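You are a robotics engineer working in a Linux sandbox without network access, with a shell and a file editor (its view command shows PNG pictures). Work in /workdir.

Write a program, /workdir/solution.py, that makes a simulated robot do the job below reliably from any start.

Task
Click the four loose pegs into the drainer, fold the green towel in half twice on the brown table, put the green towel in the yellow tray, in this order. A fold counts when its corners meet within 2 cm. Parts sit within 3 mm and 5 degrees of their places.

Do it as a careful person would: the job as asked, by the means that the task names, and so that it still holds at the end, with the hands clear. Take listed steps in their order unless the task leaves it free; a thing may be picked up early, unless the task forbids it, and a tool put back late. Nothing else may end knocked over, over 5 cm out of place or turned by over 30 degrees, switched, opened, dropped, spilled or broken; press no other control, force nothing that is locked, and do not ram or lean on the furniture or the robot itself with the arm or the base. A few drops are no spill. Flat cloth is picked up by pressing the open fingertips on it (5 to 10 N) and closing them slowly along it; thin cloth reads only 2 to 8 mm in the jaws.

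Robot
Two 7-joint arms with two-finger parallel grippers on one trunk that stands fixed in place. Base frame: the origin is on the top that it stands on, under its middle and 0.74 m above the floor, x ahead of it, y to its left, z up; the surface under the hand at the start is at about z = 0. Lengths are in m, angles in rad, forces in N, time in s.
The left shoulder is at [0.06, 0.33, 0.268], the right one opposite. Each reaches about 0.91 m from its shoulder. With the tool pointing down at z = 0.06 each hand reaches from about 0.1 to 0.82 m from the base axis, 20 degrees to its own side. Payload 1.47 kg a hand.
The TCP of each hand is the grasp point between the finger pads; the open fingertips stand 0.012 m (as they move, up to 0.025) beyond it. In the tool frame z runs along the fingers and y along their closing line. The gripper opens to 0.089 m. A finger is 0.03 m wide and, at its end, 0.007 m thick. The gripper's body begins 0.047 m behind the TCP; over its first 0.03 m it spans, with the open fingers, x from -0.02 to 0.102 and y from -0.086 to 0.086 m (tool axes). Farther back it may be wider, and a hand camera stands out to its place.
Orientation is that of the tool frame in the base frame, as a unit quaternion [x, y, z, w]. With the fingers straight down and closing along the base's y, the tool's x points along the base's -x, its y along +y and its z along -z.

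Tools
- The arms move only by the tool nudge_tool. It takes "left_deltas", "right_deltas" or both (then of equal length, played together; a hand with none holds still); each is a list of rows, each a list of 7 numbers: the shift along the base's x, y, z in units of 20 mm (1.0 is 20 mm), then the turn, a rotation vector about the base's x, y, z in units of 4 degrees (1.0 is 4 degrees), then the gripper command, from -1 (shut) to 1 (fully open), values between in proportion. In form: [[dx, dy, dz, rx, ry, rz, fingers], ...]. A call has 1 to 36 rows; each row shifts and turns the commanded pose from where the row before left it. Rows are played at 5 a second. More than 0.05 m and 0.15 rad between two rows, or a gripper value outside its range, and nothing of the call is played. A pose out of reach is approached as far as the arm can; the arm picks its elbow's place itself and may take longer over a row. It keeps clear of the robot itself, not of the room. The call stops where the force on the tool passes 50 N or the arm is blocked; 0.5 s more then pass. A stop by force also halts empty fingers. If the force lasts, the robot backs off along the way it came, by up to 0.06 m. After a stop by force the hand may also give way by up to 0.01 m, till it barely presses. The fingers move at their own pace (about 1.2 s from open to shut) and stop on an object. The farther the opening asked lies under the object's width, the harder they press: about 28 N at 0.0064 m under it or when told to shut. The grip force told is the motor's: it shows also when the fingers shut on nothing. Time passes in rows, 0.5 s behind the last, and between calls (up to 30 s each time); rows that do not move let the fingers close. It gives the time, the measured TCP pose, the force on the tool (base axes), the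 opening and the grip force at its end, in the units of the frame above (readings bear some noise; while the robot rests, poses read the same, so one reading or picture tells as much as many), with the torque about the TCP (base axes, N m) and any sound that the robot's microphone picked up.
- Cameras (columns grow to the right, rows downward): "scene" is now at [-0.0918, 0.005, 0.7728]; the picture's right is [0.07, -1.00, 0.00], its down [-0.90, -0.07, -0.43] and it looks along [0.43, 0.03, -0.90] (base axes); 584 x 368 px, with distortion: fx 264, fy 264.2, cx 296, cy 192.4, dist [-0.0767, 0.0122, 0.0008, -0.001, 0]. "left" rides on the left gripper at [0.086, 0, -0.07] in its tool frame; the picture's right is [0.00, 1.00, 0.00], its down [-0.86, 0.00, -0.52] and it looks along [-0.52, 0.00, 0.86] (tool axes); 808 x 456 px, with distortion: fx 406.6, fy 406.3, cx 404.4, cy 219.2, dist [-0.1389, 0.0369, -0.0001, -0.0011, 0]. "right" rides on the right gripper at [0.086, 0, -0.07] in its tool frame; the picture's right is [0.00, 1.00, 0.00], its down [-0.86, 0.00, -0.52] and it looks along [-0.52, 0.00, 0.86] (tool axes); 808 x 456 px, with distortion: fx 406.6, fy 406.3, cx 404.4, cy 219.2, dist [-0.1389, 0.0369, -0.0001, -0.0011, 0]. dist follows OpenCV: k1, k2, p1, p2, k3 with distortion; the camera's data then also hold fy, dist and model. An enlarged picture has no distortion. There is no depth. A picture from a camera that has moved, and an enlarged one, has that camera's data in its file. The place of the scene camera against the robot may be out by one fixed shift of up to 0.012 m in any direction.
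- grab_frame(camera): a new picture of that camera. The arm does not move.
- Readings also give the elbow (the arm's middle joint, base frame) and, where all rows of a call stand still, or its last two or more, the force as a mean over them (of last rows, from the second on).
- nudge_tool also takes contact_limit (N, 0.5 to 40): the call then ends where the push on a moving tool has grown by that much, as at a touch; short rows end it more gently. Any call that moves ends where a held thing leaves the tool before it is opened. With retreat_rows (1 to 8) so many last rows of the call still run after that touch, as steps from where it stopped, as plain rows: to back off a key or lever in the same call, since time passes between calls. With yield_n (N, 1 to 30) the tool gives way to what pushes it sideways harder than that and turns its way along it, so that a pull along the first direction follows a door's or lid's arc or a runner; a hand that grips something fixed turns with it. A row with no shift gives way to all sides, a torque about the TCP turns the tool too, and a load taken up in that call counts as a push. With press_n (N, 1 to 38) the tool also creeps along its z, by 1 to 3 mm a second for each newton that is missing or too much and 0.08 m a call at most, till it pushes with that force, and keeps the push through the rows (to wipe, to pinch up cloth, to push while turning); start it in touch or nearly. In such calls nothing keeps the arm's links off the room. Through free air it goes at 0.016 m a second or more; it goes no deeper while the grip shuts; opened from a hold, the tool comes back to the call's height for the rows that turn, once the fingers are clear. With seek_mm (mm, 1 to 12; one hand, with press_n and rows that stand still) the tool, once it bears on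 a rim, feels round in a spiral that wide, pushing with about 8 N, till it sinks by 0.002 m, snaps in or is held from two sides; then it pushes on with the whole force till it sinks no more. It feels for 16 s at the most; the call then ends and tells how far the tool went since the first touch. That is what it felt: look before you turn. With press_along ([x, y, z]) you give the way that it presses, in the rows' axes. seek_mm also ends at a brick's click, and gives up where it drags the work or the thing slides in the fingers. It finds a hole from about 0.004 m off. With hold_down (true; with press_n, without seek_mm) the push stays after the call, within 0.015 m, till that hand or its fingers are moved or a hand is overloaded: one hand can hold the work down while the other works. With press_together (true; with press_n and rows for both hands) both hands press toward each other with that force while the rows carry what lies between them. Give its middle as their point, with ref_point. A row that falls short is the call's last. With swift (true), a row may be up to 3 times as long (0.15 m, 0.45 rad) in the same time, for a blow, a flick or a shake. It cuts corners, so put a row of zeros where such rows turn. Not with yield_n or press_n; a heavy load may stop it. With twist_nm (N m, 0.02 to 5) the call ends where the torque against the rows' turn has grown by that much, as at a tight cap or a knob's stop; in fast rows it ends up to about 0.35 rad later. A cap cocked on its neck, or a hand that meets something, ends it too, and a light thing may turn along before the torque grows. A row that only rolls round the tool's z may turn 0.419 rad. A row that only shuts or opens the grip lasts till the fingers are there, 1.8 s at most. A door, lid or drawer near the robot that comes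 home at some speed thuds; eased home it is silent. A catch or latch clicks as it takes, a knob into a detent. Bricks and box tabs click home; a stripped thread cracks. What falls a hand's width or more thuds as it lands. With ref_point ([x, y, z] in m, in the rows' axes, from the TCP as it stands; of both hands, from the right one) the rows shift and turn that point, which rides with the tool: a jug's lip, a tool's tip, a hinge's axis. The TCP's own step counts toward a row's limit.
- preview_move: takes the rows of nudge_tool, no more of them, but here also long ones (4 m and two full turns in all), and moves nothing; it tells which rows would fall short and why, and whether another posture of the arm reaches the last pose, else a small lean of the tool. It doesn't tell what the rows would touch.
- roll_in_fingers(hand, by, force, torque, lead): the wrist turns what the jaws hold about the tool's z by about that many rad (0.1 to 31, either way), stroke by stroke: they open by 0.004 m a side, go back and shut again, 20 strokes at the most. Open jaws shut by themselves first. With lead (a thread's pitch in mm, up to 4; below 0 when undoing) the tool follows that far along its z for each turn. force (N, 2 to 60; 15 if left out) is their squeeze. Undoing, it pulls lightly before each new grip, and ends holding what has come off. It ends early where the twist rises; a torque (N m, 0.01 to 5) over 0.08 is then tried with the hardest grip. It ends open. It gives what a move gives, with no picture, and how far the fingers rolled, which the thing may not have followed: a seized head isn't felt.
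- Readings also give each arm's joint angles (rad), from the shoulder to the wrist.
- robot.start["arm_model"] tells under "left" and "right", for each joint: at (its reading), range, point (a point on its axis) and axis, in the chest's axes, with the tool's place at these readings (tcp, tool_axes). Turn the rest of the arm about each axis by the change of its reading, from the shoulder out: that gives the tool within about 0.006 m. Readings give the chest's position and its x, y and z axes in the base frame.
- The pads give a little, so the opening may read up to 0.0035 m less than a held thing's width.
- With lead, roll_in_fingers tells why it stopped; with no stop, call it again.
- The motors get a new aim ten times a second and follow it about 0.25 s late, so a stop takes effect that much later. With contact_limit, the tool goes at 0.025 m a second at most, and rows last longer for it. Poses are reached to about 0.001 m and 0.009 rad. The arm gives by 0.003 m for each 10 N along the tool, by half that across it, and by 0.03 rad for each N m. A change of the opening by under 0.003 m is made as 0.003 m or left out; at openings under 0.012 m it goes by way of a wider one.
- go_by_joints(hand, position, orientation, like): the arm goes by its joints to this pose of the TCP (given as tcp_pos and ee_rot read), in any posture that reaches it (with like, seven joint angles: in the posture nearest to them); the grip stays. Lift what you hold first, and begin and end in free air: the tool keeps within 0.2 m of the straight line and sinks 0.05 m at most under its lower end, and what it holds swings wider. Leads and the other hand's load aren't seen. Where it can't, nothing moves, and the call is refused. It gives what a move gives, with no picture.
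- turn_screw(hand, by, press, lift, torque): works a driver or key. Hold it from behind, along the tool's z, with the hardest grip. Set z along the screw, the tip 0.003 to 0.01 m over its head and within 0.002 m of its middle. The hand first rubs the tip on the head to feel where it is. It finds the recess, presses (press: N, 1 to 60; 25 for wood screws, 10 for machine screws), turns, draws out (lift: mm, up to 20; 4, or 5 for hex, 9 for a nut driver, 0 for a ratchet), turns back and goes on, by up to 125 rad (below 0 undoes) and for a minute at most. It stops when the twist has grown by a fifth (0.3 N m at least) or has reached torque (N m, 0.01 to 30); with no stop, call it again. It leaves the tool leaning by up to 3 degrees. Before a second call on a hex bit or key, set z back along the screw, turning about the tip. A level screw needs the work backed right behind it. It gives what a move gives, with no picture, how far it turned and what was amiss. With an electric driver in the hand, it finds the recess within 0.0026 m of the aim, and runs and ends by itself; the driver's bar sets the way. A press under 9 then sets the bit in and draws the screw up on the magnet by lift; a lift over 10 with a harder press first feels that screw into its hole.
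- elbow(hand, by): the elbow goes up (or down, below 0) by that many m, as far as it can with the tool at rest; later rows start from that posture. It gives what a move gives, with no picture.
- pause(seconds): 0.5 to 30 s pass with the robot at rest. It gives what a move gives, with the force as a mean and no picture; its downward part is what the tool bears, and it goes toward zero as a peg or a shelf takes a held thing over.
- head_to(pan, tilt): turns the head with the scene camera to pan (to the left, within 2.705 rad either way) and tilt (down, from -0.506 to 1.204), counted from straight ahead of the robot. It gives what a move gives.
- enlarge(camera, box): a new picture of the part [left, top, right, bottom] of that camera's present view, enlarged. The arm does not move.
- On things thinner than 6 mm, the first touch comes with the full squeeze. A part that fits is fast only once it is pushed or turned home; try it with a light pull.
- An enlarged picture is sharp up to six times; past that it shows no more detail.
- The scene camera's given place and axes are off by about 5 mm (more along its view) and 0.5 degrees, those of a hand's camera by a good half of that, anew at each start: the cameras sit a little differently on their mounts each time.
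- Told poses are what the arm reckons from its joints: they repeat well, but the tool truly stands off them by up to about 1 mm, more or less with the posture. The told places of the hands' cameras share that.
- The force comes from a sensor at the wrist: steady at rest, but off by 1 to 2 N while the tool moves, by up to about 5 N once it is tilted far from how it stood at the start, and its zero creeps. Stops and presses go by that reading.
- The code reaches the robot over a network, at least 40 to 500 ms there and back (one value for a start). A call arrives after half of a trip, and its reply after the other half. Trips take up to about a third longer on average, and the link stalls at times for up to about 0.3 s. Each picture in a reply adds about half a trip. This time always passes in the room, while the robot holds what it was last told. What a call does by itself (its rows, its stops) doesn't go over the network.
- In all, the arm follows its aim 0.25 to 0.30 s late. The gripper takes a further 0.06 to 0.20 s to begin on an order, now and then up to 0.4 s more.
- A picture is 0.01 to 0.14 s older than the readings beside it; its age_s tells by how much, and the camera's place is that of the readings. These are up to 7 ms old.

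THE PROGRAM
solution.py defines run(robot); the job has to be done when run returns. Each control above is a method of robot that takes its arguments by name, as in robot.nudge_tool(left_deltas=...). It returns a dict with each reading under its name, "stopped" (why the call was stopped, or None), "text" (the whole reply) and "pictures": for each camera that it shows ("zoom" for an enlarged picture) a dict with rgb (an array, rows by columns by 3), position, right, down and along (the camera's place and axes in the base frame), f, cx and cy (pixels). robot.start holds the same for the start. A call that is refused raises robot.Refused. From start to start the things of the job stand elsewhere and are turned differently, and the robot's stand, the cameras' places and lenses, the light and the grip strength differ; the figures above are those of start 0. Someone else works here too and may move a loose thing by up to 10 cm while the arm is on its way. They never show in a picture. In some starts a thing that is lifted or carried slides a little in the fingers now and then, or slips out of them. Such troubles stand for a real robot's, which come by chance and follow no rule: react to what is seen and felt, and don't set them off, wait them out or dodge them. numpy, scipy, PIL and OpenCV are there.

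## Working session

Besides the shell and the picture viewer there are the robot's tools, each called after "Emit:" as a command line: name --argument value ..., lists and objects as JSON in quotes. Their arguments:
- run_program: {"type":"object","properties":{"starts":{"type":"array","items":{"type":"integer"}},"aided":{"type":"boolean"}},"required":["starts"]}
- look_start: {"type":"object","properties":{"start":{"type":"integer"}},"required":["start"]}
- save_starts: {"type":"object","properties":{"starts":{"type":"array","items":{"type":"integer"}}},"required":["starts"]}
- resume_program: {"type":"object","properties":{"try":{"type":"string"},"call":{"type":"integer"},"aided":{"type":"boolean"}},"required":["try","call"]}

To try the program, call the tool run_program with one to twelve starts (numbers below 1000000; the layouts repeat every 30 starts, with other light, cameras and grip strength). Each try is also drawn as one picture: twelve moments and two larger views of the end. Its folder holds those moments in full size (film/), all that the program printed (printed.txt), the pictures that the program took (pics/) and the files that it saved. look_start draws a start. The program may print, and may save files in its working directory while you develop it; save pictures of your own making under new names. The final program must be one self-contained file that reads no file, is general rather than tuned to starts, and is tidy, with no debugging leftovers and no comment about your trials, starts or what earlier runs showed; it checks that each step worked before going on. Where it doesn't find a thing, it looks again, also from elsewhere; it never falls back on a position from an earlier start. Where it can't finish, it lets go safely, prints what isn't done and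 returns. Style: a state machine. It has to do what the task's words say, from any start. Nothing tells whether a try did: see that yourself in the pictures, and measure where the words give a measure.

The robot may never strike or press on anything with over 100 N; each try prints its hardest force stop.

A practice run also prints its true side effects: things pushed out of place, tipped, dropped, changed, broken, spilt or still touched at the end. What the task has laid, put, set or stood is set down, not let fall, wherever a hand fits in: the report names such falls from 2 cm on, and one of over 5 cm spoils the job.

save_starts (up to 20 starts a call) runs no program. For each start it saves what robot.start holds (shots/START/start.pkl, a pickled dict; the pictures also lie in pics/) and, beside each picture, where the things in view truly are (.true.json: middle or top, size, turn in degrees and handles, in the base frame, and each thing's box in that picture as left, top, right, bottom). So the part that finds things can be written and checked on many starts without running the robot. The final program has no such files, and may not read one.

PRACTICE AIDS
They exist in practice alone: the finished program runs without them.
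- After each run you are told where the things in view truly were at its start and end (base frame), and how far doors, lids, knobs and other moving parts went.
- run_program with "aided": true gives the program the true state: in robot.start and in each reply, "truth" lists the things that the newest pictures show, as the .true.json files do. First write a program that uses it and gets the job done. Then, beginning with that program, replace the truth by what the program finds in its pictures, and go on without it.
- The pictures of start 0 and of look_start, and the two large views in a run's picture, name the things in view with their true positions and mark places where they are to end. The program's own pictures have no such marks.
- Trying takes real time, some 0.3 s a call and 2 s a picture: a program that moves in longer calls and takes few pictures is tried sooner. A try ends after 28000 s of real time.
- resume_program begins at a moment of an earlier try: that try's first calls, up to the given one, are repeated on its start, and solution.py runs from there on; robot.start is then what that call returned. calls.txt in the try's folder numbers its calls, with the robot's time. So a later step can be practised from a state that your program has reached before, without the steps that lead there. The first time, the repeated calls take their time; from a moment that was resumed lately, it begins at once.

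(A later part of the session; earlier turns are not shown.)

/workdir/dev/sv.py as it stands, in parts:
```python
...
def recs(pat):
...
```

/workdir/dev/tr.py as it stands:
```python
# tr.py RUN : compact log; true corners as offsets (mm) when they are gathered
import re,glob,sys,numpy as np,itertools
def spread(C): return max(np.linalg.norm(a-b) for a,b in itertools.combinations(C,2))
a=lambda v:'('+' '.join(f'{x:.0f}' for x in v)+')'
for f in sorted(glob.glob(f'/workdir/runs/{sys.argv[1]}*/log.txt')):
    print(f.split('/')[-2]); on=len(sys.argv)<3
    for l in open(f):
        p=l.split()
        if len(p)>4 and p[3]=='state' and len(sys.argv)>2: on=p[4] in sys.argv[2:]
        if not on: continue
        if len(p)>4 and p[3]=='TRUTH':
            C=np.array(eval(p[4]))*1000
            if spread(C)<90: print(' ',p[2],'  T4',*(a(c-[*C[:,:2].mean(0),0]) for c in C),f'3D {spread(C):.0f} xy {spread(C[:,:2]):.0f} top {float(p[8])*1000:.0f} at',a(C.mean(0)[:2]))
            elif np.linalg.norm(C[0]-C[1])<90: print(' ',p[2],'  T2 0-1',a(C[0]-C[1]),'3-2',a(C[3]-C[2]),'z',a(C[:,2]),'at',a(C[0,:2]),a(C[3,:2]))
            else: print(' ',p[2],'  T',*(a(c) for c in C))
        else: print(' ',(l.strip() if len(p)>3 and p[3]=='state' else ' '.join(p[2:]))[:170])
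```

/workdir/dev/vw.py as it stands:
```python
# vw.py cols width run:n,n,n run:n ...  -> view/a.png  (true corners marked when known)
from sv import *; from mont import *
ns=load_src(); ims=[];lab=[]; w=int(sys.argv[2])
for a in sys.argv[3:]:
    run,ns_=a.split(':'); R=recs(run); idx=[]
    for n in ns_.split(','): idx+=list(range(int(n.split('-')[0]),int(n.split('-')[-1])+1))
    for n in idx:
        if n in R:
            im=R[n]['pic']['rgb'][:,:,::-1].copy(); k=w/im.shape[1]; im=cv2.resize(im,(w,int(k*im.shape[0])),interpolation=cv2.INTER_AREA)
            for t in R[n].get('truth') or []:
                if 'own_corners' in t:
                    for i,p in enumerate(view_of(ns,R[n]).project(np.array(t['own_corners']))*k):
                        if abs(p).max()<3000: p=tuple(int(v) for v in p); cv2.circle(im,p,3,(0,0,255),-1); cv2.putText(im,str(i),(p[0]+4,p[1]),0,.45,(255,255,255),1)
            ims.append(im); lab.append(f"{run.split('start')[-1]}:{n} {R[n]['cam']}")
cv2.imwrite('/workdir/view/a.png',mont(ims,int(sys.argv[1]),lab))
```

View /workdir/view/a.png

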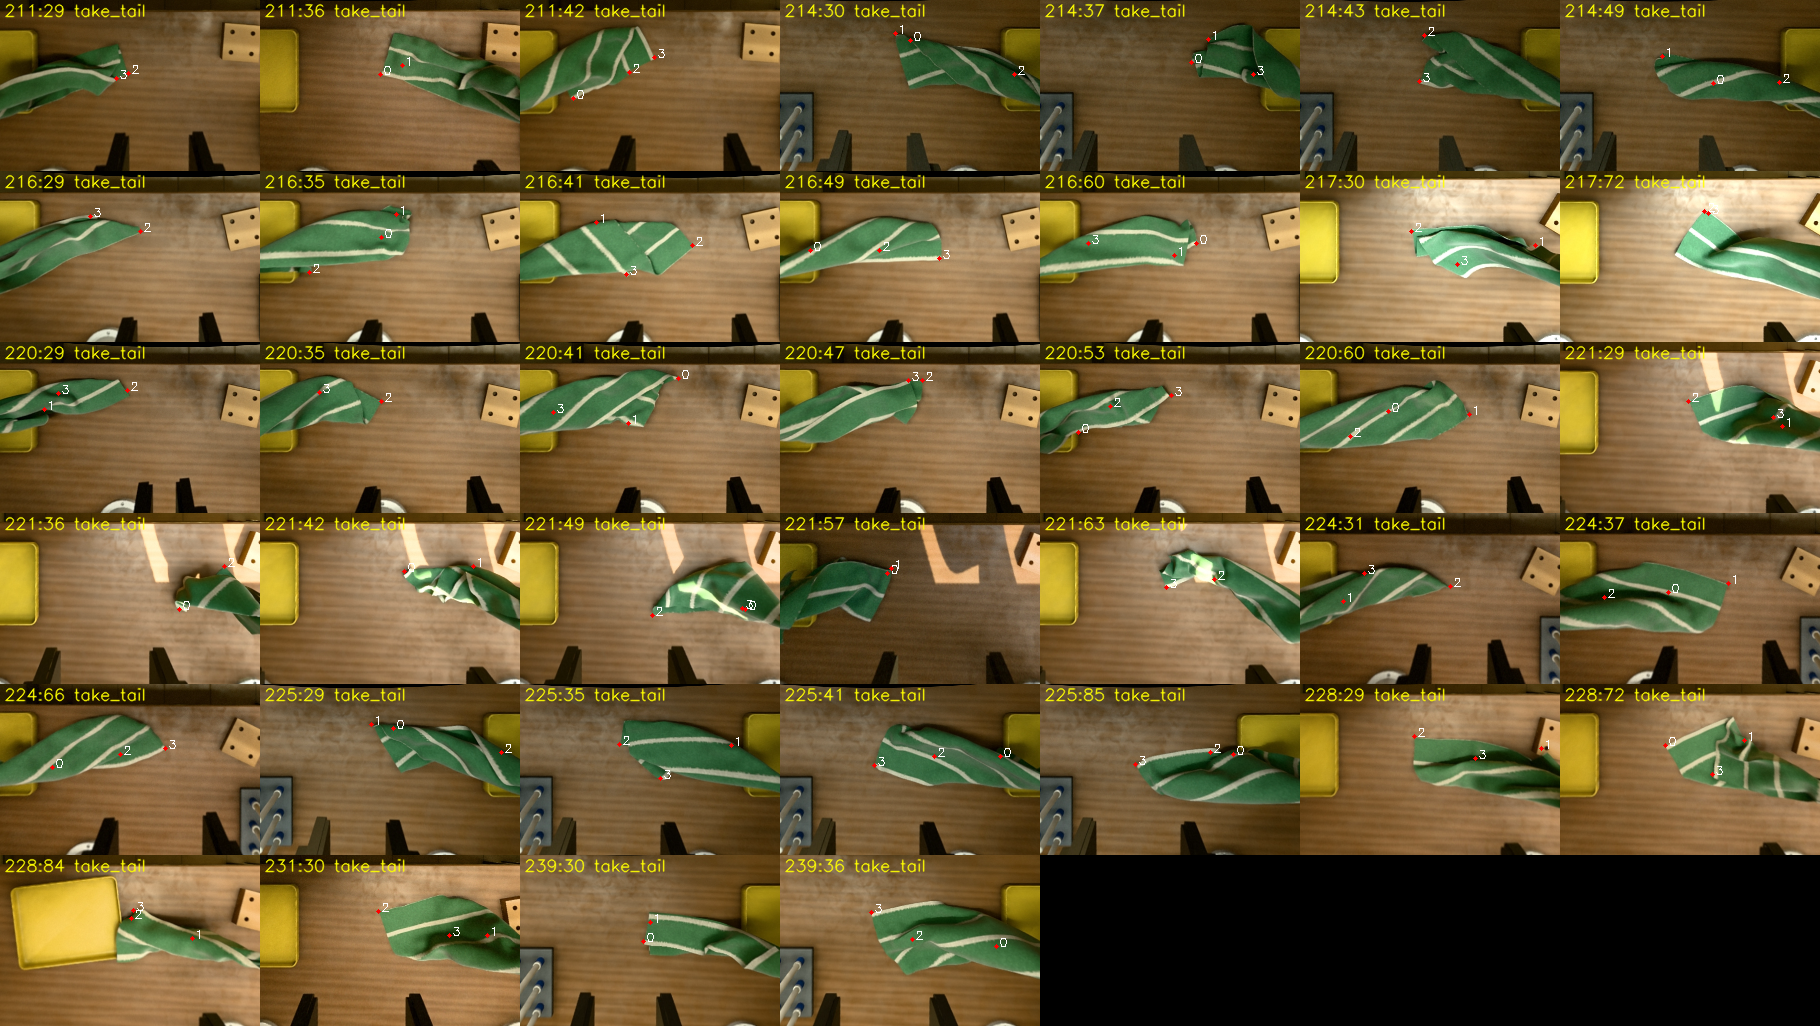

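```bash
cd /workdir; python dev/tr.py 063 fold_once fold_twice carry check_towel | grep -v "elbow" | cut -c1-150 | grep -v "^063_start2\(10\|14\|16\|20\|21\)"
```

```text
063_start211
  c304 t502 v57 state fold_once 1401
  c310 t516 v59 state fold_twice 1461
  v60   T2 0-1 (6 34 -28) 3-2 (-6 7 -2) z (15 43 3 1) at (416 396) (424 32)
  v60 box ([0.3578,0.1671] 1.596 [0.2987,0.1491])
  v61 end left [0.371,0.3891]
  v61 overhang 0.023
  v62 end held 0.0027
  v63   T2 0-1 (9 25 -26) 3-2 (-6 7 -2) z (15 41 3 1) at (413 370) (424 32)
  v64 end right [0.3734,0.1942]
  v64 excess 0.01685
  v64   T2 0-1 (5 28 -21) 3-2 (-6 5 -3) z (86 107 4 1) at (408 528) (421 198)
  v65 end right [0.3721,0.2095]
  v65 excess 0.001563
  v65   T2 0-1 (5 28 -21) 3-2 (-6 4 -2) z (90 111 3 1) at (408 537) (421 213)
  v67   T4 (-1 28 19) (-15 -2 7) (10 -14 4) (5 -10 1) 3D 46 xy 43 top 48 at (416 224)
  v68   T4 (-4 15 35) (-14 2 4) (11 -10 3) (6 -6 1) 3D 43 xy 29 top 35 at (415 219)
  c340 t574 v68 state carry 1628
  v69   T4 (-4 15 35) (-14 2 4) (11 -10 3) (6 -6 1) 3D 43 xy 29 top 35 at (415 219)
  v69 box ([0.3534,0.2596] 1.581 [0.1113,0.1499])
  v70 end left [0.3543,0.3842]
  v70 overhang 0.018
  v71 end held 0.0063
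  v72   T4 (-4 16 34) (-14 2 4) (11 -10 3) (6 -6 1) 3D 43 xy 30 top 41 at (415 220)
  v73   T4 (0 3 34) (-14 11 8) (9 -8 7) (5 -7 5) 3D 31 xy 30 top 35 at (425 410)
  c357 t606 v73 state check_towel 1718
  v74 packet ([0.3657,0.4944] 1.543 [0.1921,0.1435]) 0.02568 -0.02369
  v74   T4 (0 3 34) (-14 11 8) (9 -8 7) (5 -7 5) 3D 31 xy 30 top 35 at (425 410)
063_start217
  c336 t520 v63 state fold_once 1302
  c342 t534 v65 state fold_twice 1352
  v66   T2 0-1 (-6 -4 0) 3-2 (-7 6 -4) z (1 1 13 9) at (423 -128) (415 240)
  v66 box ([0.3683,0.0142] 1.596 [0.2978,0.161])
  v66 SETBACK the towel did not fold as it should
063_start224
  c249 t457 v47 state fold_once 1103
  c255 t472 v49 state fold_twice 1167
  v50   T2 0-1 (2 -1 11) 3-2 (10 0 3) z (12 1 16 19) at (401 124) (404 492)
  v50 box ([0.3306,0.2603] 1.571 [0.3015,0.15])
  v51 end left [0.3501,0.4868]
  v51 overhang 0.0245
  v52 end held 0.0109
  v53   T2 0-1 (2 -1 11) 3-2 (6 1 2) z (12 1 28 30) at (401 124) (400 481)
  v54 end right [0.3486,0.2738]
  v54 excess 0.0335
  v54   T2 0-1 (17 21 10) 3-2 (-44 40 65) z (11 1 32 97) at (399 288) (400 634)
  v55 end right [0.3486,0.2928]
  v55 excess 0.0145
  v55   T2 0-1 (23 26 10) 3-2 (-42 28 75) z (11 1 31 106) at (400 310) (400 652)
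  v56 end right [0.3486,0.2998]
  v56 excess 0.0075
  v56   T2 0-1 (25 28 10) 3-2 (-40 23 82) z (11 1 28 110) at (401 319) (399 660)
  v58   T2 0-1 (25 28 10) 3-2 (51 -155 -5) z (11 1 44 39) at (401 319) (398 338)
  v59   T2 0-1 (25 27 10) 3-2 (44 -136 33) z (11 1 29 62) at (401 318) (400 298)
  c289 t529 v59 state carry 1337
  v60   T2 0-1 (-29 69 27) 3-2 (100 56 156) z (28 1 211 367) at (416 455) (498 412)
  v60 box ([0.317,0.3628] 1.388 [0.1084,0.338])
  v60 SETBACK the towel did not fold as it should
063_start225
  c273 t436 v51 state fold_once 1139
  c279 t450 v53 state fold_twice 1189
  v54   T2 0-1 (7 -7 7) 3-2 (7 0 7) z (12 5 1 8) at (425 -459) (428 -93)
  v54 box ([0.3575,-0.2332] 1.551 [0.2987,0.1559])
  v55 end right [0.3727,-0.4541]
  v55 overhang 0.022
  v56 end held 0.0024
  v57   T2 0-1 (-2 2 6) 3-2 (7 0 7) z (11 5 1 8) at (415 -450) (428 -93)
  v58 end left [0.3773,-0.2484]
  v58 excess 0.02872
  v58   T (411 -610 85) (464 -512 5) (413 -243 1) (434 -265 7)
  v59 end left [0.3781,-0.2674]
  v59 excess 0.00972
  v59   T (409 -627 92) (463 -557 5) (413 -262 1) (434 -285 7)
  v60 end left [0.3767,-0.2734]
  v60 excess 0.003681
  v60   T (408 -632 94) (463 -560 5) (412 -268 1) (433 -290 7)
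  v62   T (424 -319 30) (456 -432 28) (412 -267 1) (433 -289 7)
  v63   T (421 -280 18) (456 -432 28) (412 -267 1) (433 -289 7)
  c313 t505 v63 state carry 1372
  v64   T (421 -280 18) (456 -432 28) (412 -267 1) (433 -289 7)
  v64 box ([0.3575,-0.324] 1.571 [0.114,0.15])
  v65 end right [0.3665,-0.472]
  v65 overhang 0.0395
  v66 end held 0.0088
  v67   T (417 -276 16) (453 -423 26) (412 -267 1) (433 -289 7)
  v68   T (398 -441 19) (449 -607 10) (407 -426 6) (426 -454 10)
  c330 t534 v68 state check_towel 1478
  v70 SETBACK the tray is no longer where it was
063_start228
  c267 t413 v52 state fold_once 1042
  c273 t426 v54 state fold_twice 1095
  v55   T (271 -183 1) (424 -186 1) (427 178 9) (256 155 22)
  v55 box ([0.3522,-0.0488] 1.56 [0.3013,0.1576])
  v56 end left [0.3764,0.1739]
  v56 overhang 0.0225
  v57 end held 0.0023
  v58   T (271 -183 1) (424 -186 1) (417 164 9) (257 154 23)
  v59 end right [0.3884,-0.015]
  v59 excess 0.01129
  v59   T (307 -47 1) (447 -11 1) (413 329 81) (272 212 5)
  v60 end right [0.3905,-0.0075]
  v60 excess 0.003759
  v60   T (308 -42 1) (449 -3 1) (414 335 84) (272 221 5)
  v62   T (307 -42 1) (449 -3 1) (422 17 3) (277 169 20)
  v63   T (307 -42 1) (450 -3 1) (431 4 17) (270 155 25)
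  c303 t479 v63 state carry 1250
  v64   T (307 -42 1) (450 -3 1) (431 4 17) (270 155 25)
  v64 box ([0.3687,0.0434] 1.757 [0.1434,0.1546])
  v65 end left [0.3497,0.1413]
  v65 overhang -0.01
  v65 SETBACK the towel's end does not lie on the tray's rim
063_start231
  c204 t303 v40 state fold_once 701
  c210 t316 v42 state fold_twice 753
  v43   T2 0-1 (5 -7 0) 3-2 (6 -5 17) z (1 1 5 22) at (429 -109) (422 252)
  v43 box ([0.356,0.0336] 1.587 [0.2943,0.1456])
  v44 end left [0.3701,0.2537]
  v44 overhang 0.0225
  v45 end held 0.0096
  v46   T2 0-1 (5 -7 0) 3-2 (5 -4 10) z (1 1 24 34) at (429 -109) (420 247)
  v47 end right [nan,nan]
  v47 SETBACK the folded towel's end was not found
063_start239
  c287 t604 v54 state fold_once 1433
  c293 t621 v56 state fold_twice 1507
  v57   T2 0-1 (6 -1 1) 3-2 (9 -4 1) z (8 7 1 2) at (418 -350) (429 11)
  v57 box ([0.3544,-0.1266] 1.521 [0.3037,0.1499])
  v58 end right [0.3641,-0.3509]
  v58 overhang 0.0255
  v59 end held 0.0111
  v60   T2 0-1 (8 -2 4) 3-2 (9 -4 1) z (26 22 1 2) at (419 -342) (429 11)
  v61 end left [nan,nan]
  v61 SETBACK the folded towel's end was not found
```

```bash
cd /workdir/dev; python vw.py 5 380 063_start211:58-62 063_start217:64-66 063_start224:50-51 063_start225:54-57 063_start224:52 063_start231:43-47 063_start239:57-61
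```

```text
(no output)
```

View /workdir/view/a.png

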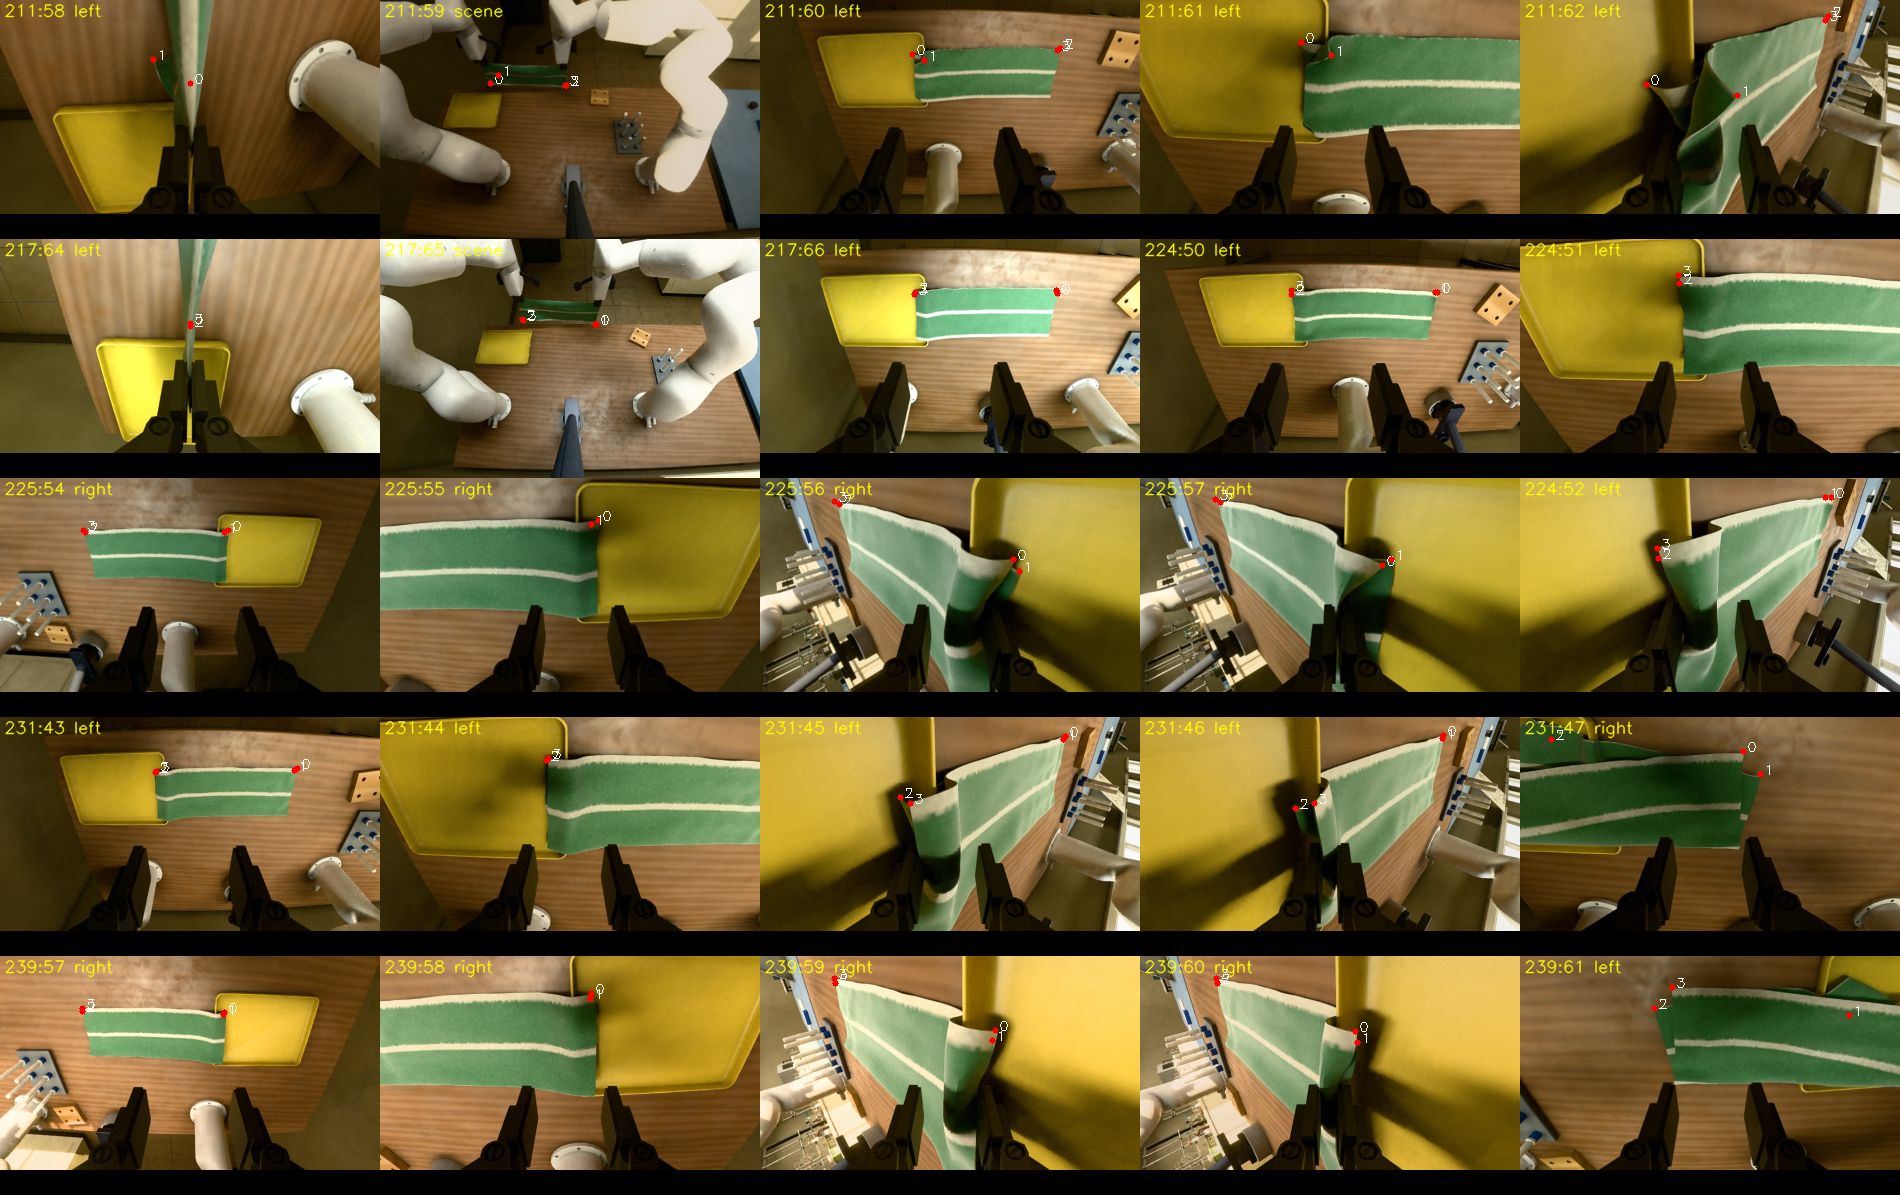

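```bash
cd /workdir/dev; python - <<'E'
from sv import *; import numpy as np
np.set_printoptions(precision=3,suppress=True,linewidth=200)
for run,ns_ in (('063_start231',(43,45,46,47,48)),('063_start239',(59,60,61,62))):
    R=recs(run)
    for n in ns_:
        r=R[n]; t=[t for t in r['truth'] if 'own_corners' in t]
        print(run,n,r['cam'],r['tcp'],r['w']); print(np.array(t[0]['own_corners']).round(3).tolist() if t else None)
E
python vw.py 3 620 063_start231:45-48 063_start239:61-62
```

```text
063_start231 43 left {'left': array([0.471, 0.17 , 0.401]), 'right': array([ 0.36, -0.38,  0.26])} {'left': 0.0536, 'right': 0.054}
[[0.429, -0.109, 0.001], [0.424, -0.102, 0.001], [0.416, 0.257, 0.005], [0.422, 0.252, 0.022]]
063_start231 45 left {'left': array([0.37 , 0.241, 0.041]), 'right': array([ 0.36, -0.38,  0.26])} {'left': 0.0356, 'right': 0.054}
[[0.429, -0.109, 0.001], [0.424, -0.102, 0.001], [0.416, 0.243, 0.006], [0.419, 0.248, 0.022]]
063_start231 46 left {'left': array([0.371, 0.249, 0.046]), 'right': array([ 0.36, -0.38,  0.26])} {'left': 0.0096, 'right': 0.054}
[[0.429, -0.109, 0.001], [0.424, -0.102, 0.001], [0.415, 0.251, 0.024], [0.42, 0.247, 0.034]]
063_start231 47 right {'left': array([0.367, 0.4  , 0.12 ]), 'right': array([0.384, 0.095, 0.171])} {'left': 0.0096, 'right': 0.044}
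[[0.419, 0.053, 0.001], [0.39, 0.028, 0.001], [0.438, 0.293, 0.005], [0.408, 0.409, 0.091]]
063_start231 48 scene {'left': array([0.367, 0.4  , 0.12 ]), 'right': array([0.384, 0.095, 0.171])} {'left': 0.0096, 'right': 0.044}
[[0.419, 0.053, 0.001], [0.39, 0.028, 0.001], [0.438, 0.293, 0.005], [0.408, 0.409, 0.091]]
063_start239 59 right {'left': array([0.36 , 0.285, 0.26 ]), 'right': array([ 0.364, -0.335,  0.042])} {'left': 0.054, 'right': 0.0357}
[[0.418, -0.341, 0.014], [0.411, -0.338, 0.012], [0.42, 0.015, 0.001], [0.429, 0.011, 0.002]]
063_start239 60 right {'left': array([0.36 , 0.285, 0.26 ]), 'right': array([ 0.365, -0.343,  0.046])} {'left': 0.054, 'right': 0.0111}
[[0.419, -0.342, 0.026], [0.411, -0.34, 0.022], [0.42, 0.015, 0.001], [0.429, 0.011, 0.002]]
063_start239 61 left {'left': array([ 0.382, -0.191,  0.171]), 'right': array([ 0.356, -0.493,  0.119])} {'left': 0.0441, 'right': 0.0117}
[[0.409, -0.498, 0.099], [0.387, -0.377, 0.008], [0.402, -0.12, 0.001], [0.426, -0.147, 0.001]]
063_start239 62 scene {'left': array([ 0.382, -0.191,  0.171]), 'right': array([ 0.356, -0.493,  0.119])} {'left': 0.0441, 'right': 0.0117}
[[0.409, -0.498, 0.099], [0.387, -0.377, 0.008], [0.402, -0.12, 0.001], [0.426, -0.147, 0.001]]
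```

View /workdir/view/a.png

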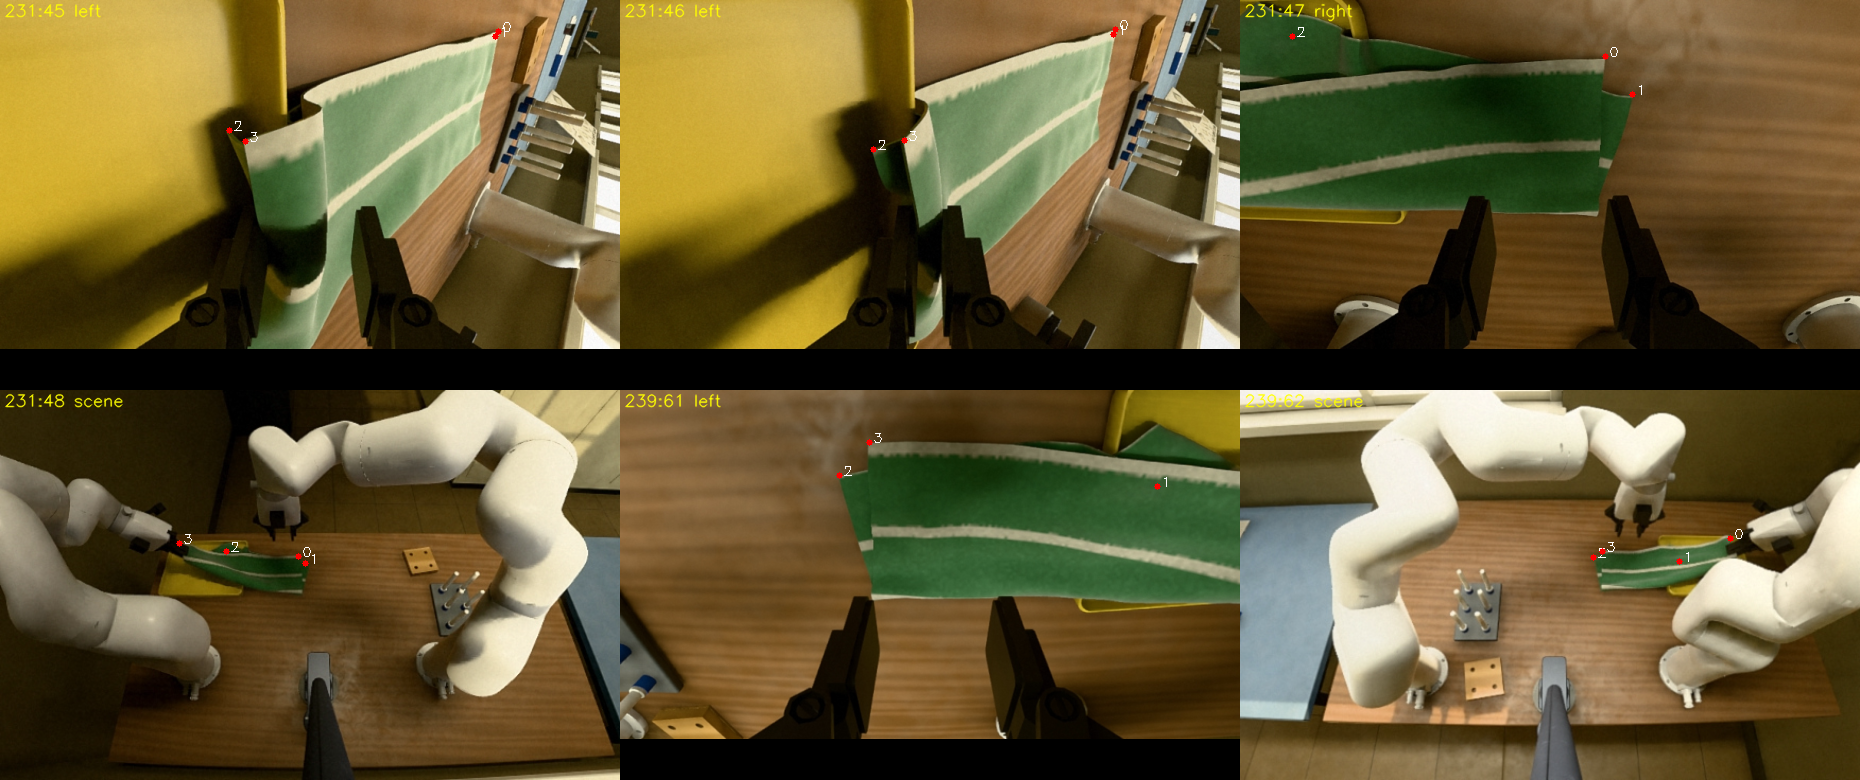

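```bash
cd /workdir; cd dev; ST=size_up python ov.py 7 270 063_start211 063_start214 063_start216 063_start217 063_start221 063_start224 063_start225 063_start228 063_start231 063_start239
```

```text
51
```

View /workdir/view/a.png

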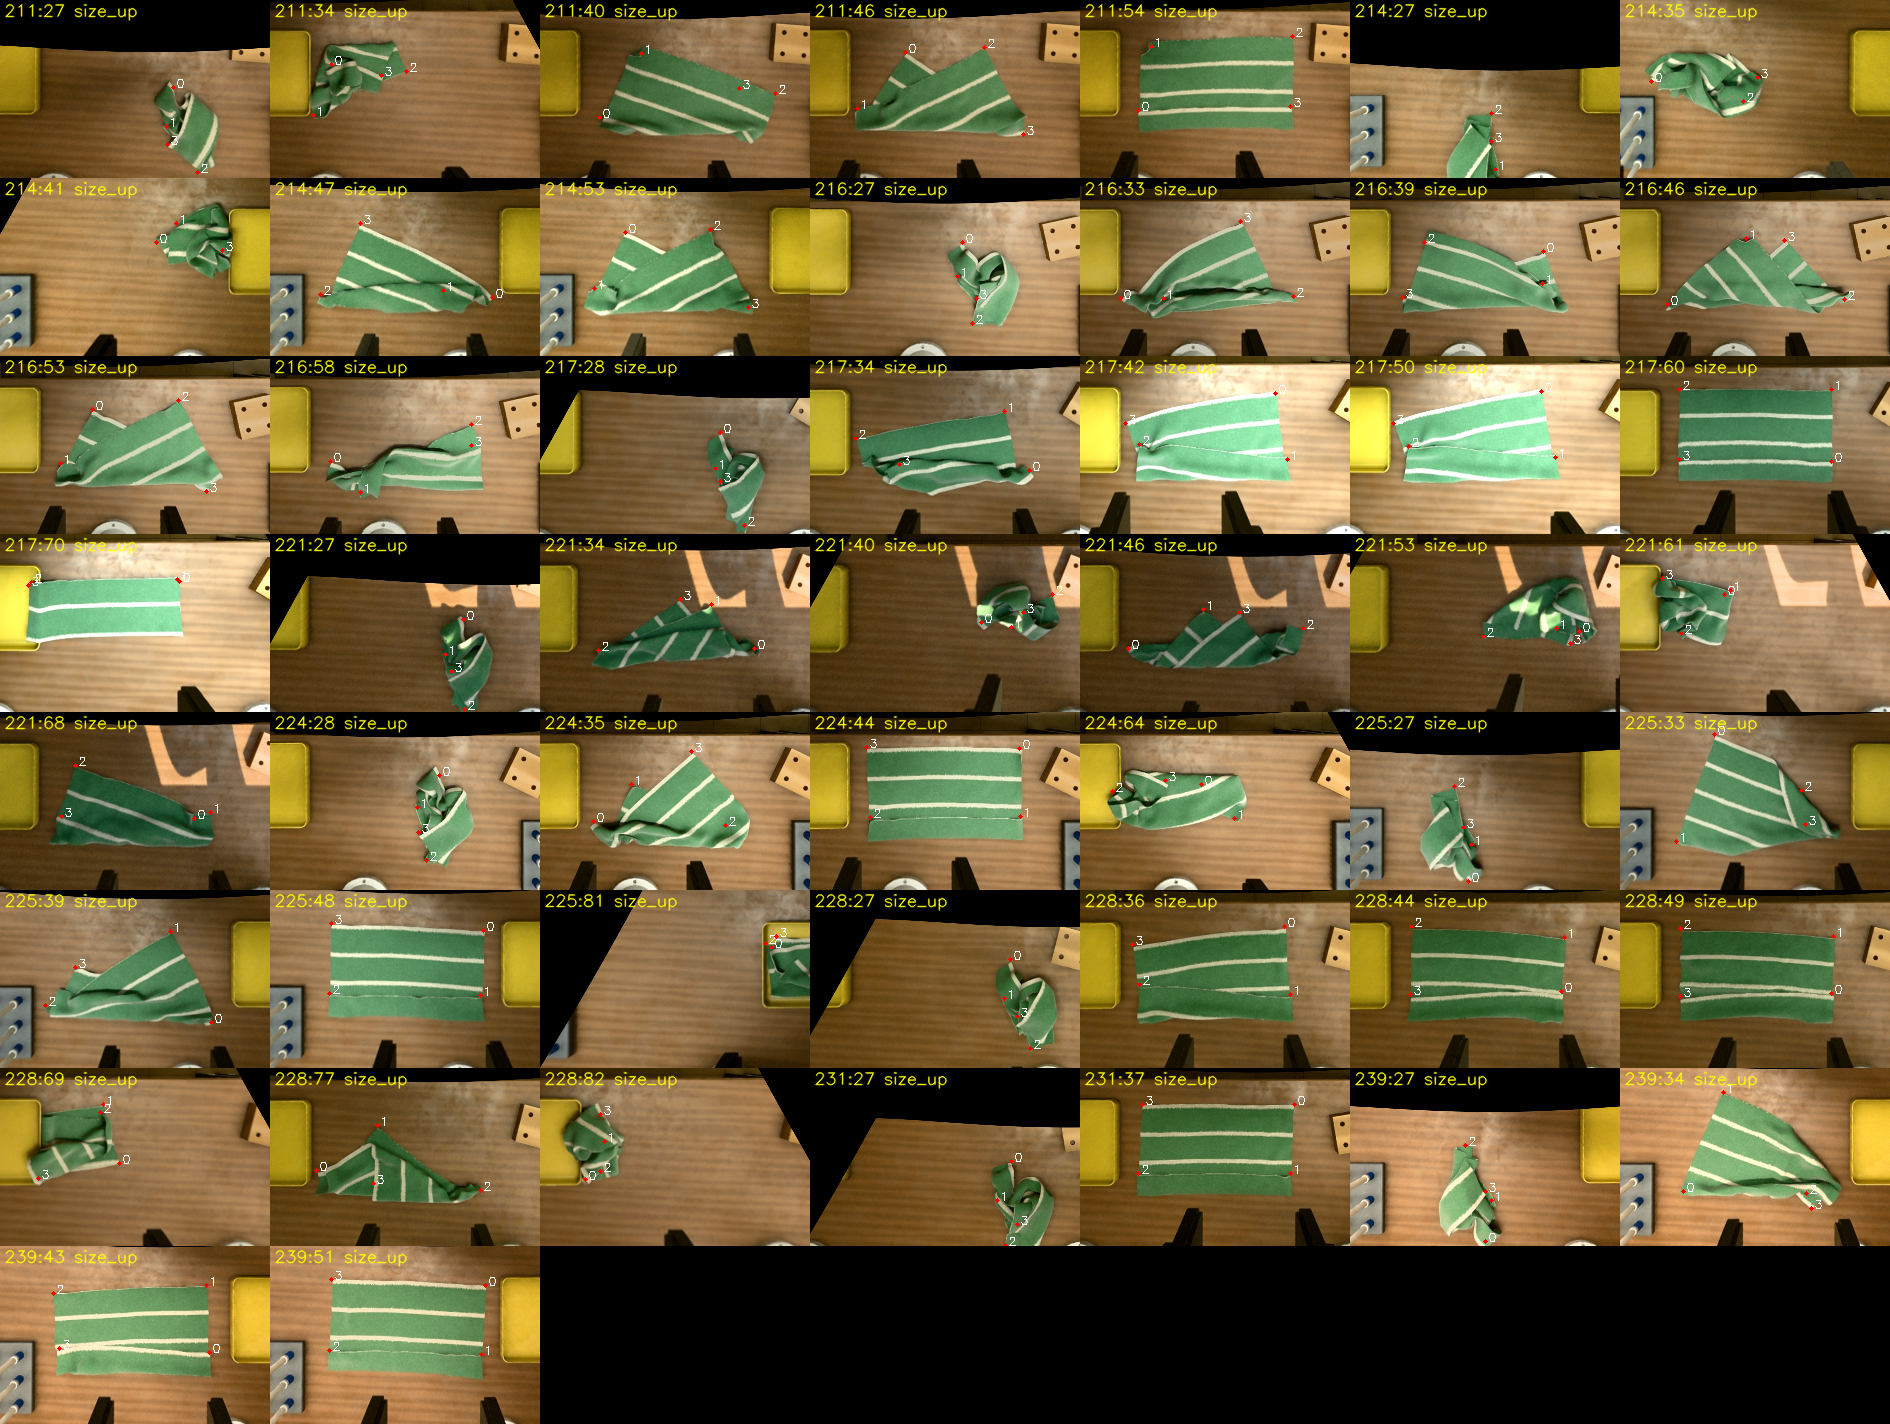

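```bash
cd /workdir/dev; python vw.py 4 470 063_start211:55-56,63,66-68,70,74 063_start228:45,46,50,51,52,53,55,56; grep -n "nipped\| end " ../runs/063_start228/log.txt | sed -n 7,14p | cut -c1-220
```

```text
95:c212 t314 v41 nipped (left) (0.0256 0.0069 0.006) w (0.0023) ([0.3624,0.0897,0.0264])
105:c231 t345 v46 end left [0.4522,0.0968] stripe 0.1325 depth 0.22 inside 0.003575
106:c234 t348 v47 end right [0.4263,-0.2801] stripe 0.1325 depth 0.202 inside 0.002906
107:c242 t373 v47 nipped (left right) (0.0259 0.026 0.0071 0.0016 0.0069 0.0071) w (0.0023 0) ([0.3152,0.0862,0.0265] [0.2919,-0.2527,0.0283])
113:c256 t392 v51 end left [0.4468,0.1018] stripe 0.128 depth 0.216 inside 0.003401
114:c259 t395 v52 end right [0.4277,-0.2771] stripe 0.1335 depth 0.208 inside 0.005069
115:c267 t413 v52 nipped (left right) (0.0256 0.0264 0.0028 0.0069 0.0032 0.0071) w (0.0023 0.0032) ([0.3137,0.0887,0.0266] [0.2925,-0.2504,0.0282])
120:c281 t437 v56 end left [0.3764,0.1739]
```

View /workdir/view/a.png

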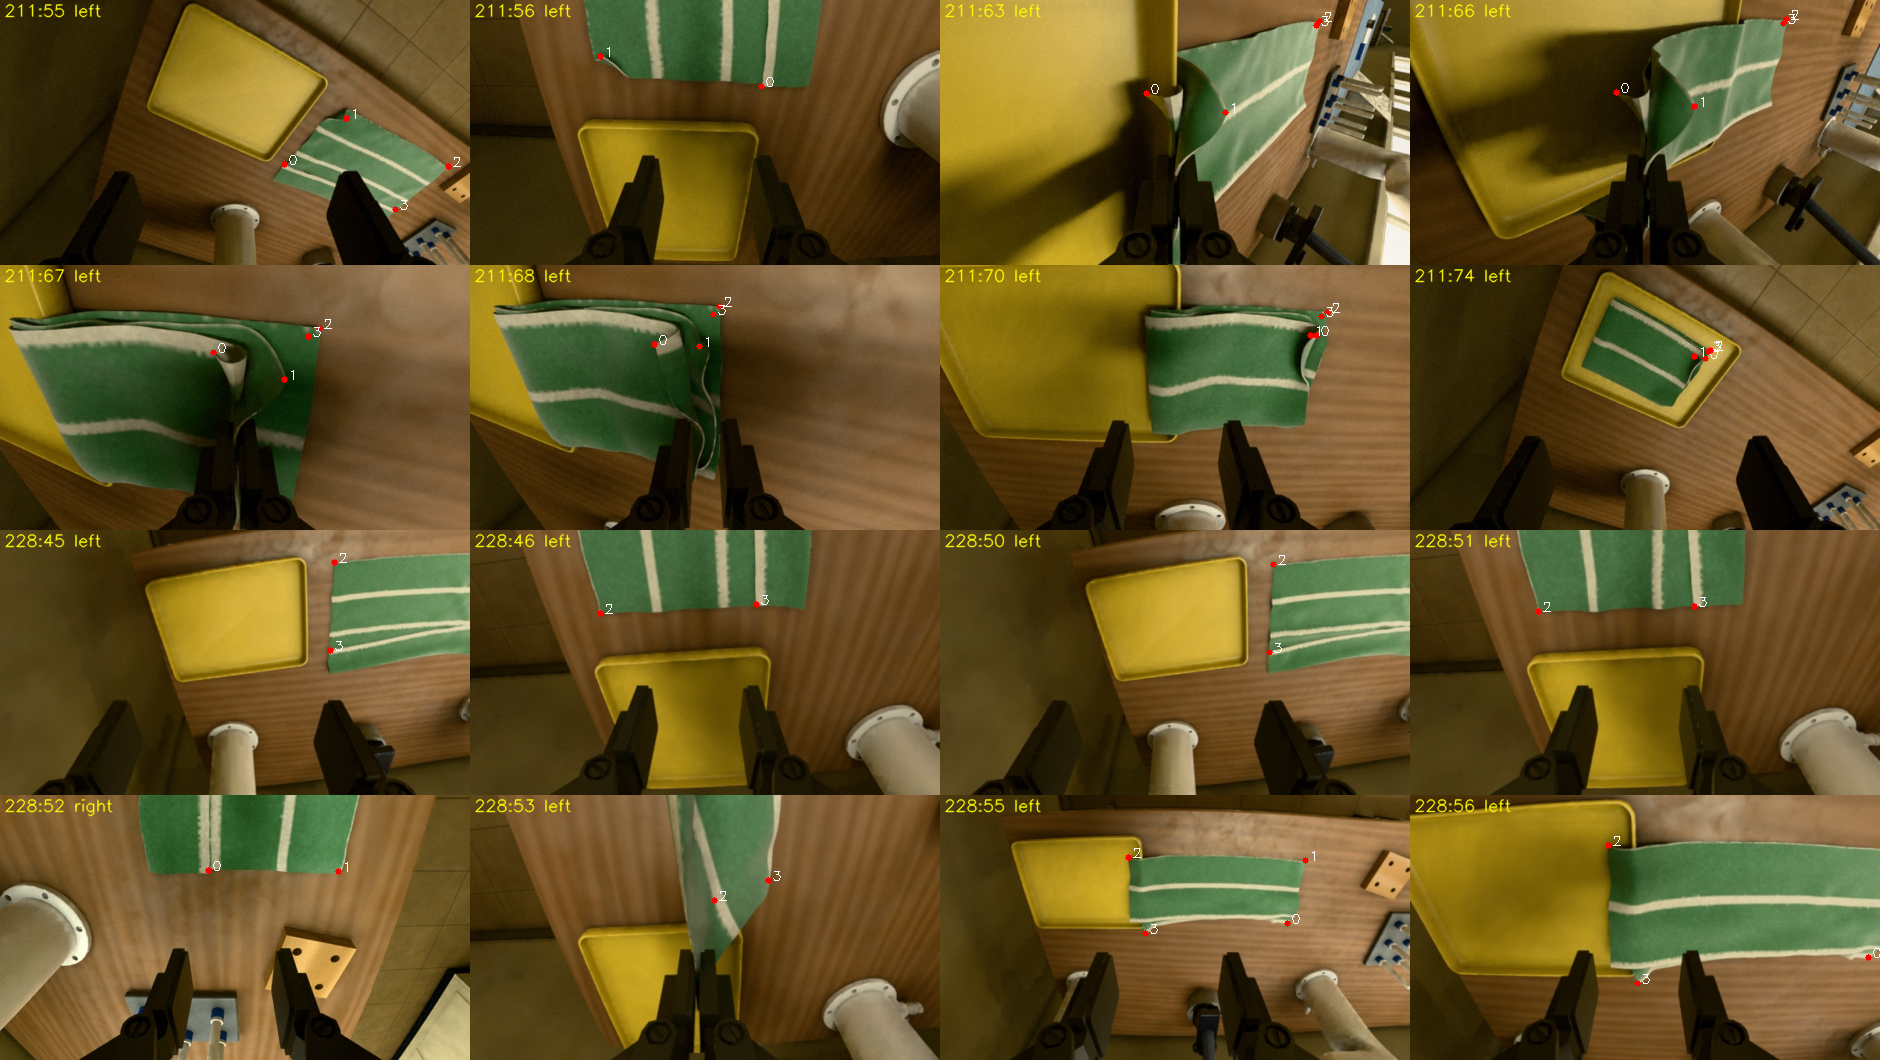

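```bash
cd /workdir; sed -n '/c228 /,$p' runs/063_start231/log.txt | cut -c1-230 | head -24; awk '$1>=226 && $1<=246' runs/063_start231/elbows.txt | cut -c1-220; grep -h stopped runs/063_start2{17,28,39}/log.txt | cut -c1-250 | head
```

```text
c228 t344 v47 end right [nan,nan]
c228 t344 v47 SETBACK the folded towel's end was not found
c228 t344 v47 state put_down 817
c229 t344 v48   TRUTH [[0.419,0.053,0.001],[0.39,0.028,0.001],[0.438,0.293,0.005],[0.408,0.409,0.091]] open 0.46 top 0.11 tcp ([0.3675,0.4004,0.1202] [0.3835,0.0953,0.1712])
c231 t348 v48 SETBACK the left hand fell short of its aim
c231 t348 v48 state put_down 833
c232 t348 v49   TRUTH [[0.419,0.053,0.001],[0.39,0.028,0.001],[0.452,0.297,0.005],[0.391,0.161,0.03]] open 0.37 top 0.057 tcp ([0.3504,0.1805,0.0622] [0.3846,0.0936,0.1707])
c233 t349 v49 state make_room 838
c233 t349 v49 plan 0.46 2.776e-16 tray ([0.368,0.361] 1.576 [0.26,0.2]) -> [0.368,0.36]
c235 t351 v49 SETBACK the right hand fell short of its aim
c235 t351 v49 state put_down 840
c236 t351 v50   TRUTH [[0.419,0.053,0.001],[0.39,0.028,0.001],[0.453,0.299,0.005],[0.387,0.167,0.006]] open 0.37 top 0.057 tcp ([0.3506,0.1806,0.0633] [0.3847,0.0931,0.1721])
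c237 t352 v50 state make_room 842
c237 t352 v50 plan 0.46 2.776e-16 tray ([0.368,0.361] 1.576 [0.26,0.2]) -> [0.368,0.36]
c239 t354 v50 SETBACK the right hand fell short of its aim
c239 t354 v50 state put_down 845
c240 t354 v51   TRUTH [[0.419,0.053,0.001],[0.39,0.028,0.001],[0.453,0.299,0.005],[0.387,0.167,0.006]] open 0.37 top 0.057 tcp ([0.3506,0.1806,0.0633] [0.3847,0.093,0.1721])
c241 t354 v51 state make_room 846
c241 t354 v51 plan 0.46 2.776e-16 tray ([0.368,0.361] 1.576 [0.26,0.2]) -> [0.368,0.36]
c243 t356 v51 SETBACK the right hand fell short of its aim
c243 t356 v51 state put_down 848
c244 t356 v52   TRUTH [[0.419,0.053,0.001],[0.39,0.028,0.001],[0.453,0.299,0.005],[0.387,0.167,0.006]] open 0.37 top 0.057 tcp ([0.3506,0.1806,0.0633] [0.3847,0.093,0.1721])
c245 t357 v52 state make_room 850
c245 t357 v52 plan 0.46 2.776e-16 tray ([0.368,0.361] 1.576 [0.26,0.2]) -> [0.368,0.36]
226 go_by_joints [0.37,0.4,0.12] [0.07,0.36,0.56] [0.03,-0.12,-0.59,2.54,0.51,1.1,-0.85] [0.38,0.1,0.24] [0.13,-0.24,0.54] [0.91,0.22,0.02,1.74,-0.,1.19,0.91]
227 nudge_tool [0.37,0.4,0.12] [0.07,0.36,0.56] [0.03,-0.12,-0.59,2.54,0.51,1.1,-0.85] [0.38,0.1,0.17] [0.14,-0.23,0.54] [0.9,0.26,0.02,1.87,-0.01,1.,0.91]
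230 nudge_tool [0.35,0.18,0.06] [0.06,0.32,0.57] [0.35,-0.15,0.12,2.77,0.12,0.5,-0.39] [0.38,0.09,0.17] [0.14,-0.23,0.54] [0.9,0.26,0.02,1.88,-0.,1.,0.91]
231 nudge_tool [0.35,0.18,0.06] [0.06,0.32,0.57] [0.35,-0.15,0.12,2.77,0.12,0.5,-0.39] [0.38,0.09,0.17] [0.14,-0.23,0.54] [0.9,0.26,0.02,1.88,-0.,1.,0.91]
233 nudge_tool [0.35,0.18,0.06] [0.06,0.32,0.57] [0.35,-0.15,0.12,2.77,0.12,0.51,-0.38] [0.38,0.09,0.17] [0.14,-0.23,0.54] [0.9,0.26,0.02,1.88,-0.,1.,0.91]
234 nudge_tool [0.35,0.18,0.06] [0.06,0.32,0.57] [0.35,-0.15,0.12,2.77,0.12,0.51,-0.38] [0.38,0.09,0.17] [0.14,-0.23,0.54] [0.9,0.26,0.02,1.87,-0.,1.,0.91]
235 nudge_tool [0.35,0.18,0.06] [0.06,0.32,0.57] [0.35,-0.16,0.12,2.77,0.11,0.51,-0.38] [0.38,0.09,0.17] [0.14,-0.23,0.54] [0.9,0.26,0.02,1.87,-0.,1.,0.91]
237 nudge_tool [0.35,0.18,0.06] [0.06,0.32,0.57] [0.35,-0.16,0.12,2.77,0.11,0.51,-0.38] [0.38,0.09,0.17] [0.14,-0.23,0.54] [0.9,0.26,0.02,1.87,-0.,1.,0.91]
238 nudge_tool [0.35,0.18,0.06] [0.06,0.32,0.57] [0.35,-0.16,0.12,2.77,0.11,0.51,-0.38] [0.38,0.09,0.17] [0.14,-0.23,0.54] [0.9,0.26,0.02,1.87,-0.,1.,0.91]
239 nudge_tool [0.35,0.18,0.06] [0.06,0.32,0.57] [0.35,-0.16,0.12,2.77,0.11,0.51,-0.38] [0.38,0.09,0.17] [0.14,-0.23,0.54] [0.9,0.26,0.02,1.87,-0.,1.,0.91]
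241 nudge_tool [0.35,0.18,0.06] [0.06,0.32,0.57] [0.35,-0.16,0.12,2.77,0.11,0.51,-0.38] [0.38,0.09,0.17] [0.14,-0.23,0.54] [0.9,0.26,0.02,1.87,-0.,1.,0.91]
242 nudge_tool [0.35,0.18,0.06] [0.06,0.32,0.57] [0.35,-0.16,0.12,2.77,0.11,0.51,-0.38] [0.38,0.09,0.17] [0.14,-0.23,0.54] [0.9,0.26,0.02,1.87,-0.,1.,0.91]
243 nudge_tool [0.35,0.18,0.06] [0.06,0.32,0.57] [0.35,-0.16,0.12,2.77,0.11,0.51,-0.38] [0.38,0.09,0.17] [0.14,-0.23,0.54] [0.9,0.26,0.02,1.87,-0.,1.,0.91]
245 nudge_tool [0.35,0.18,0.06] [0.06,0.32,0.57] [0.35,-0.16,0.12,2.77,0.11,0.51,-0.38] [0.38,0.09,0.17] [0.14,-0.23,0.54] [0.9,0.26,0.02,1.87,-0.,1.,0.91]
246 nudge_tool [0.35,0.18,0.06] [0.06,0.32,0.57] [0.35,-0.16,0.12,2.77,0.11,0.51,-0.38] [0.38,0.09,0.17] [0.14,-0.23,0.54] [0.9,0.26,0.02,1.87,-0.,1.,0.91]
c252 t384 v46 stopped stopped in row 1 (left hand): the held thing left the tool; the commanded pose is now the measured one
c252 t384 v46 SETBACK stopped in row 1 (left hand): the held thing left the tool; the commanded pose is now the measured one
c382 t626 v78 stopped stopped in row 25 (right hand): the held thing left the tool; the commanded pose is now the measured one
c382 t626 v78 SETBACK stopped in row 25 (right hand): the held thing left the tool; the commanded pose is now the measured one
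c368 t727 v75 stopped stopped in row 3 (left hand): the force on the tool passed its limit at 50 N (the readings are from after the stop); the commanded pose is now the measured one
```

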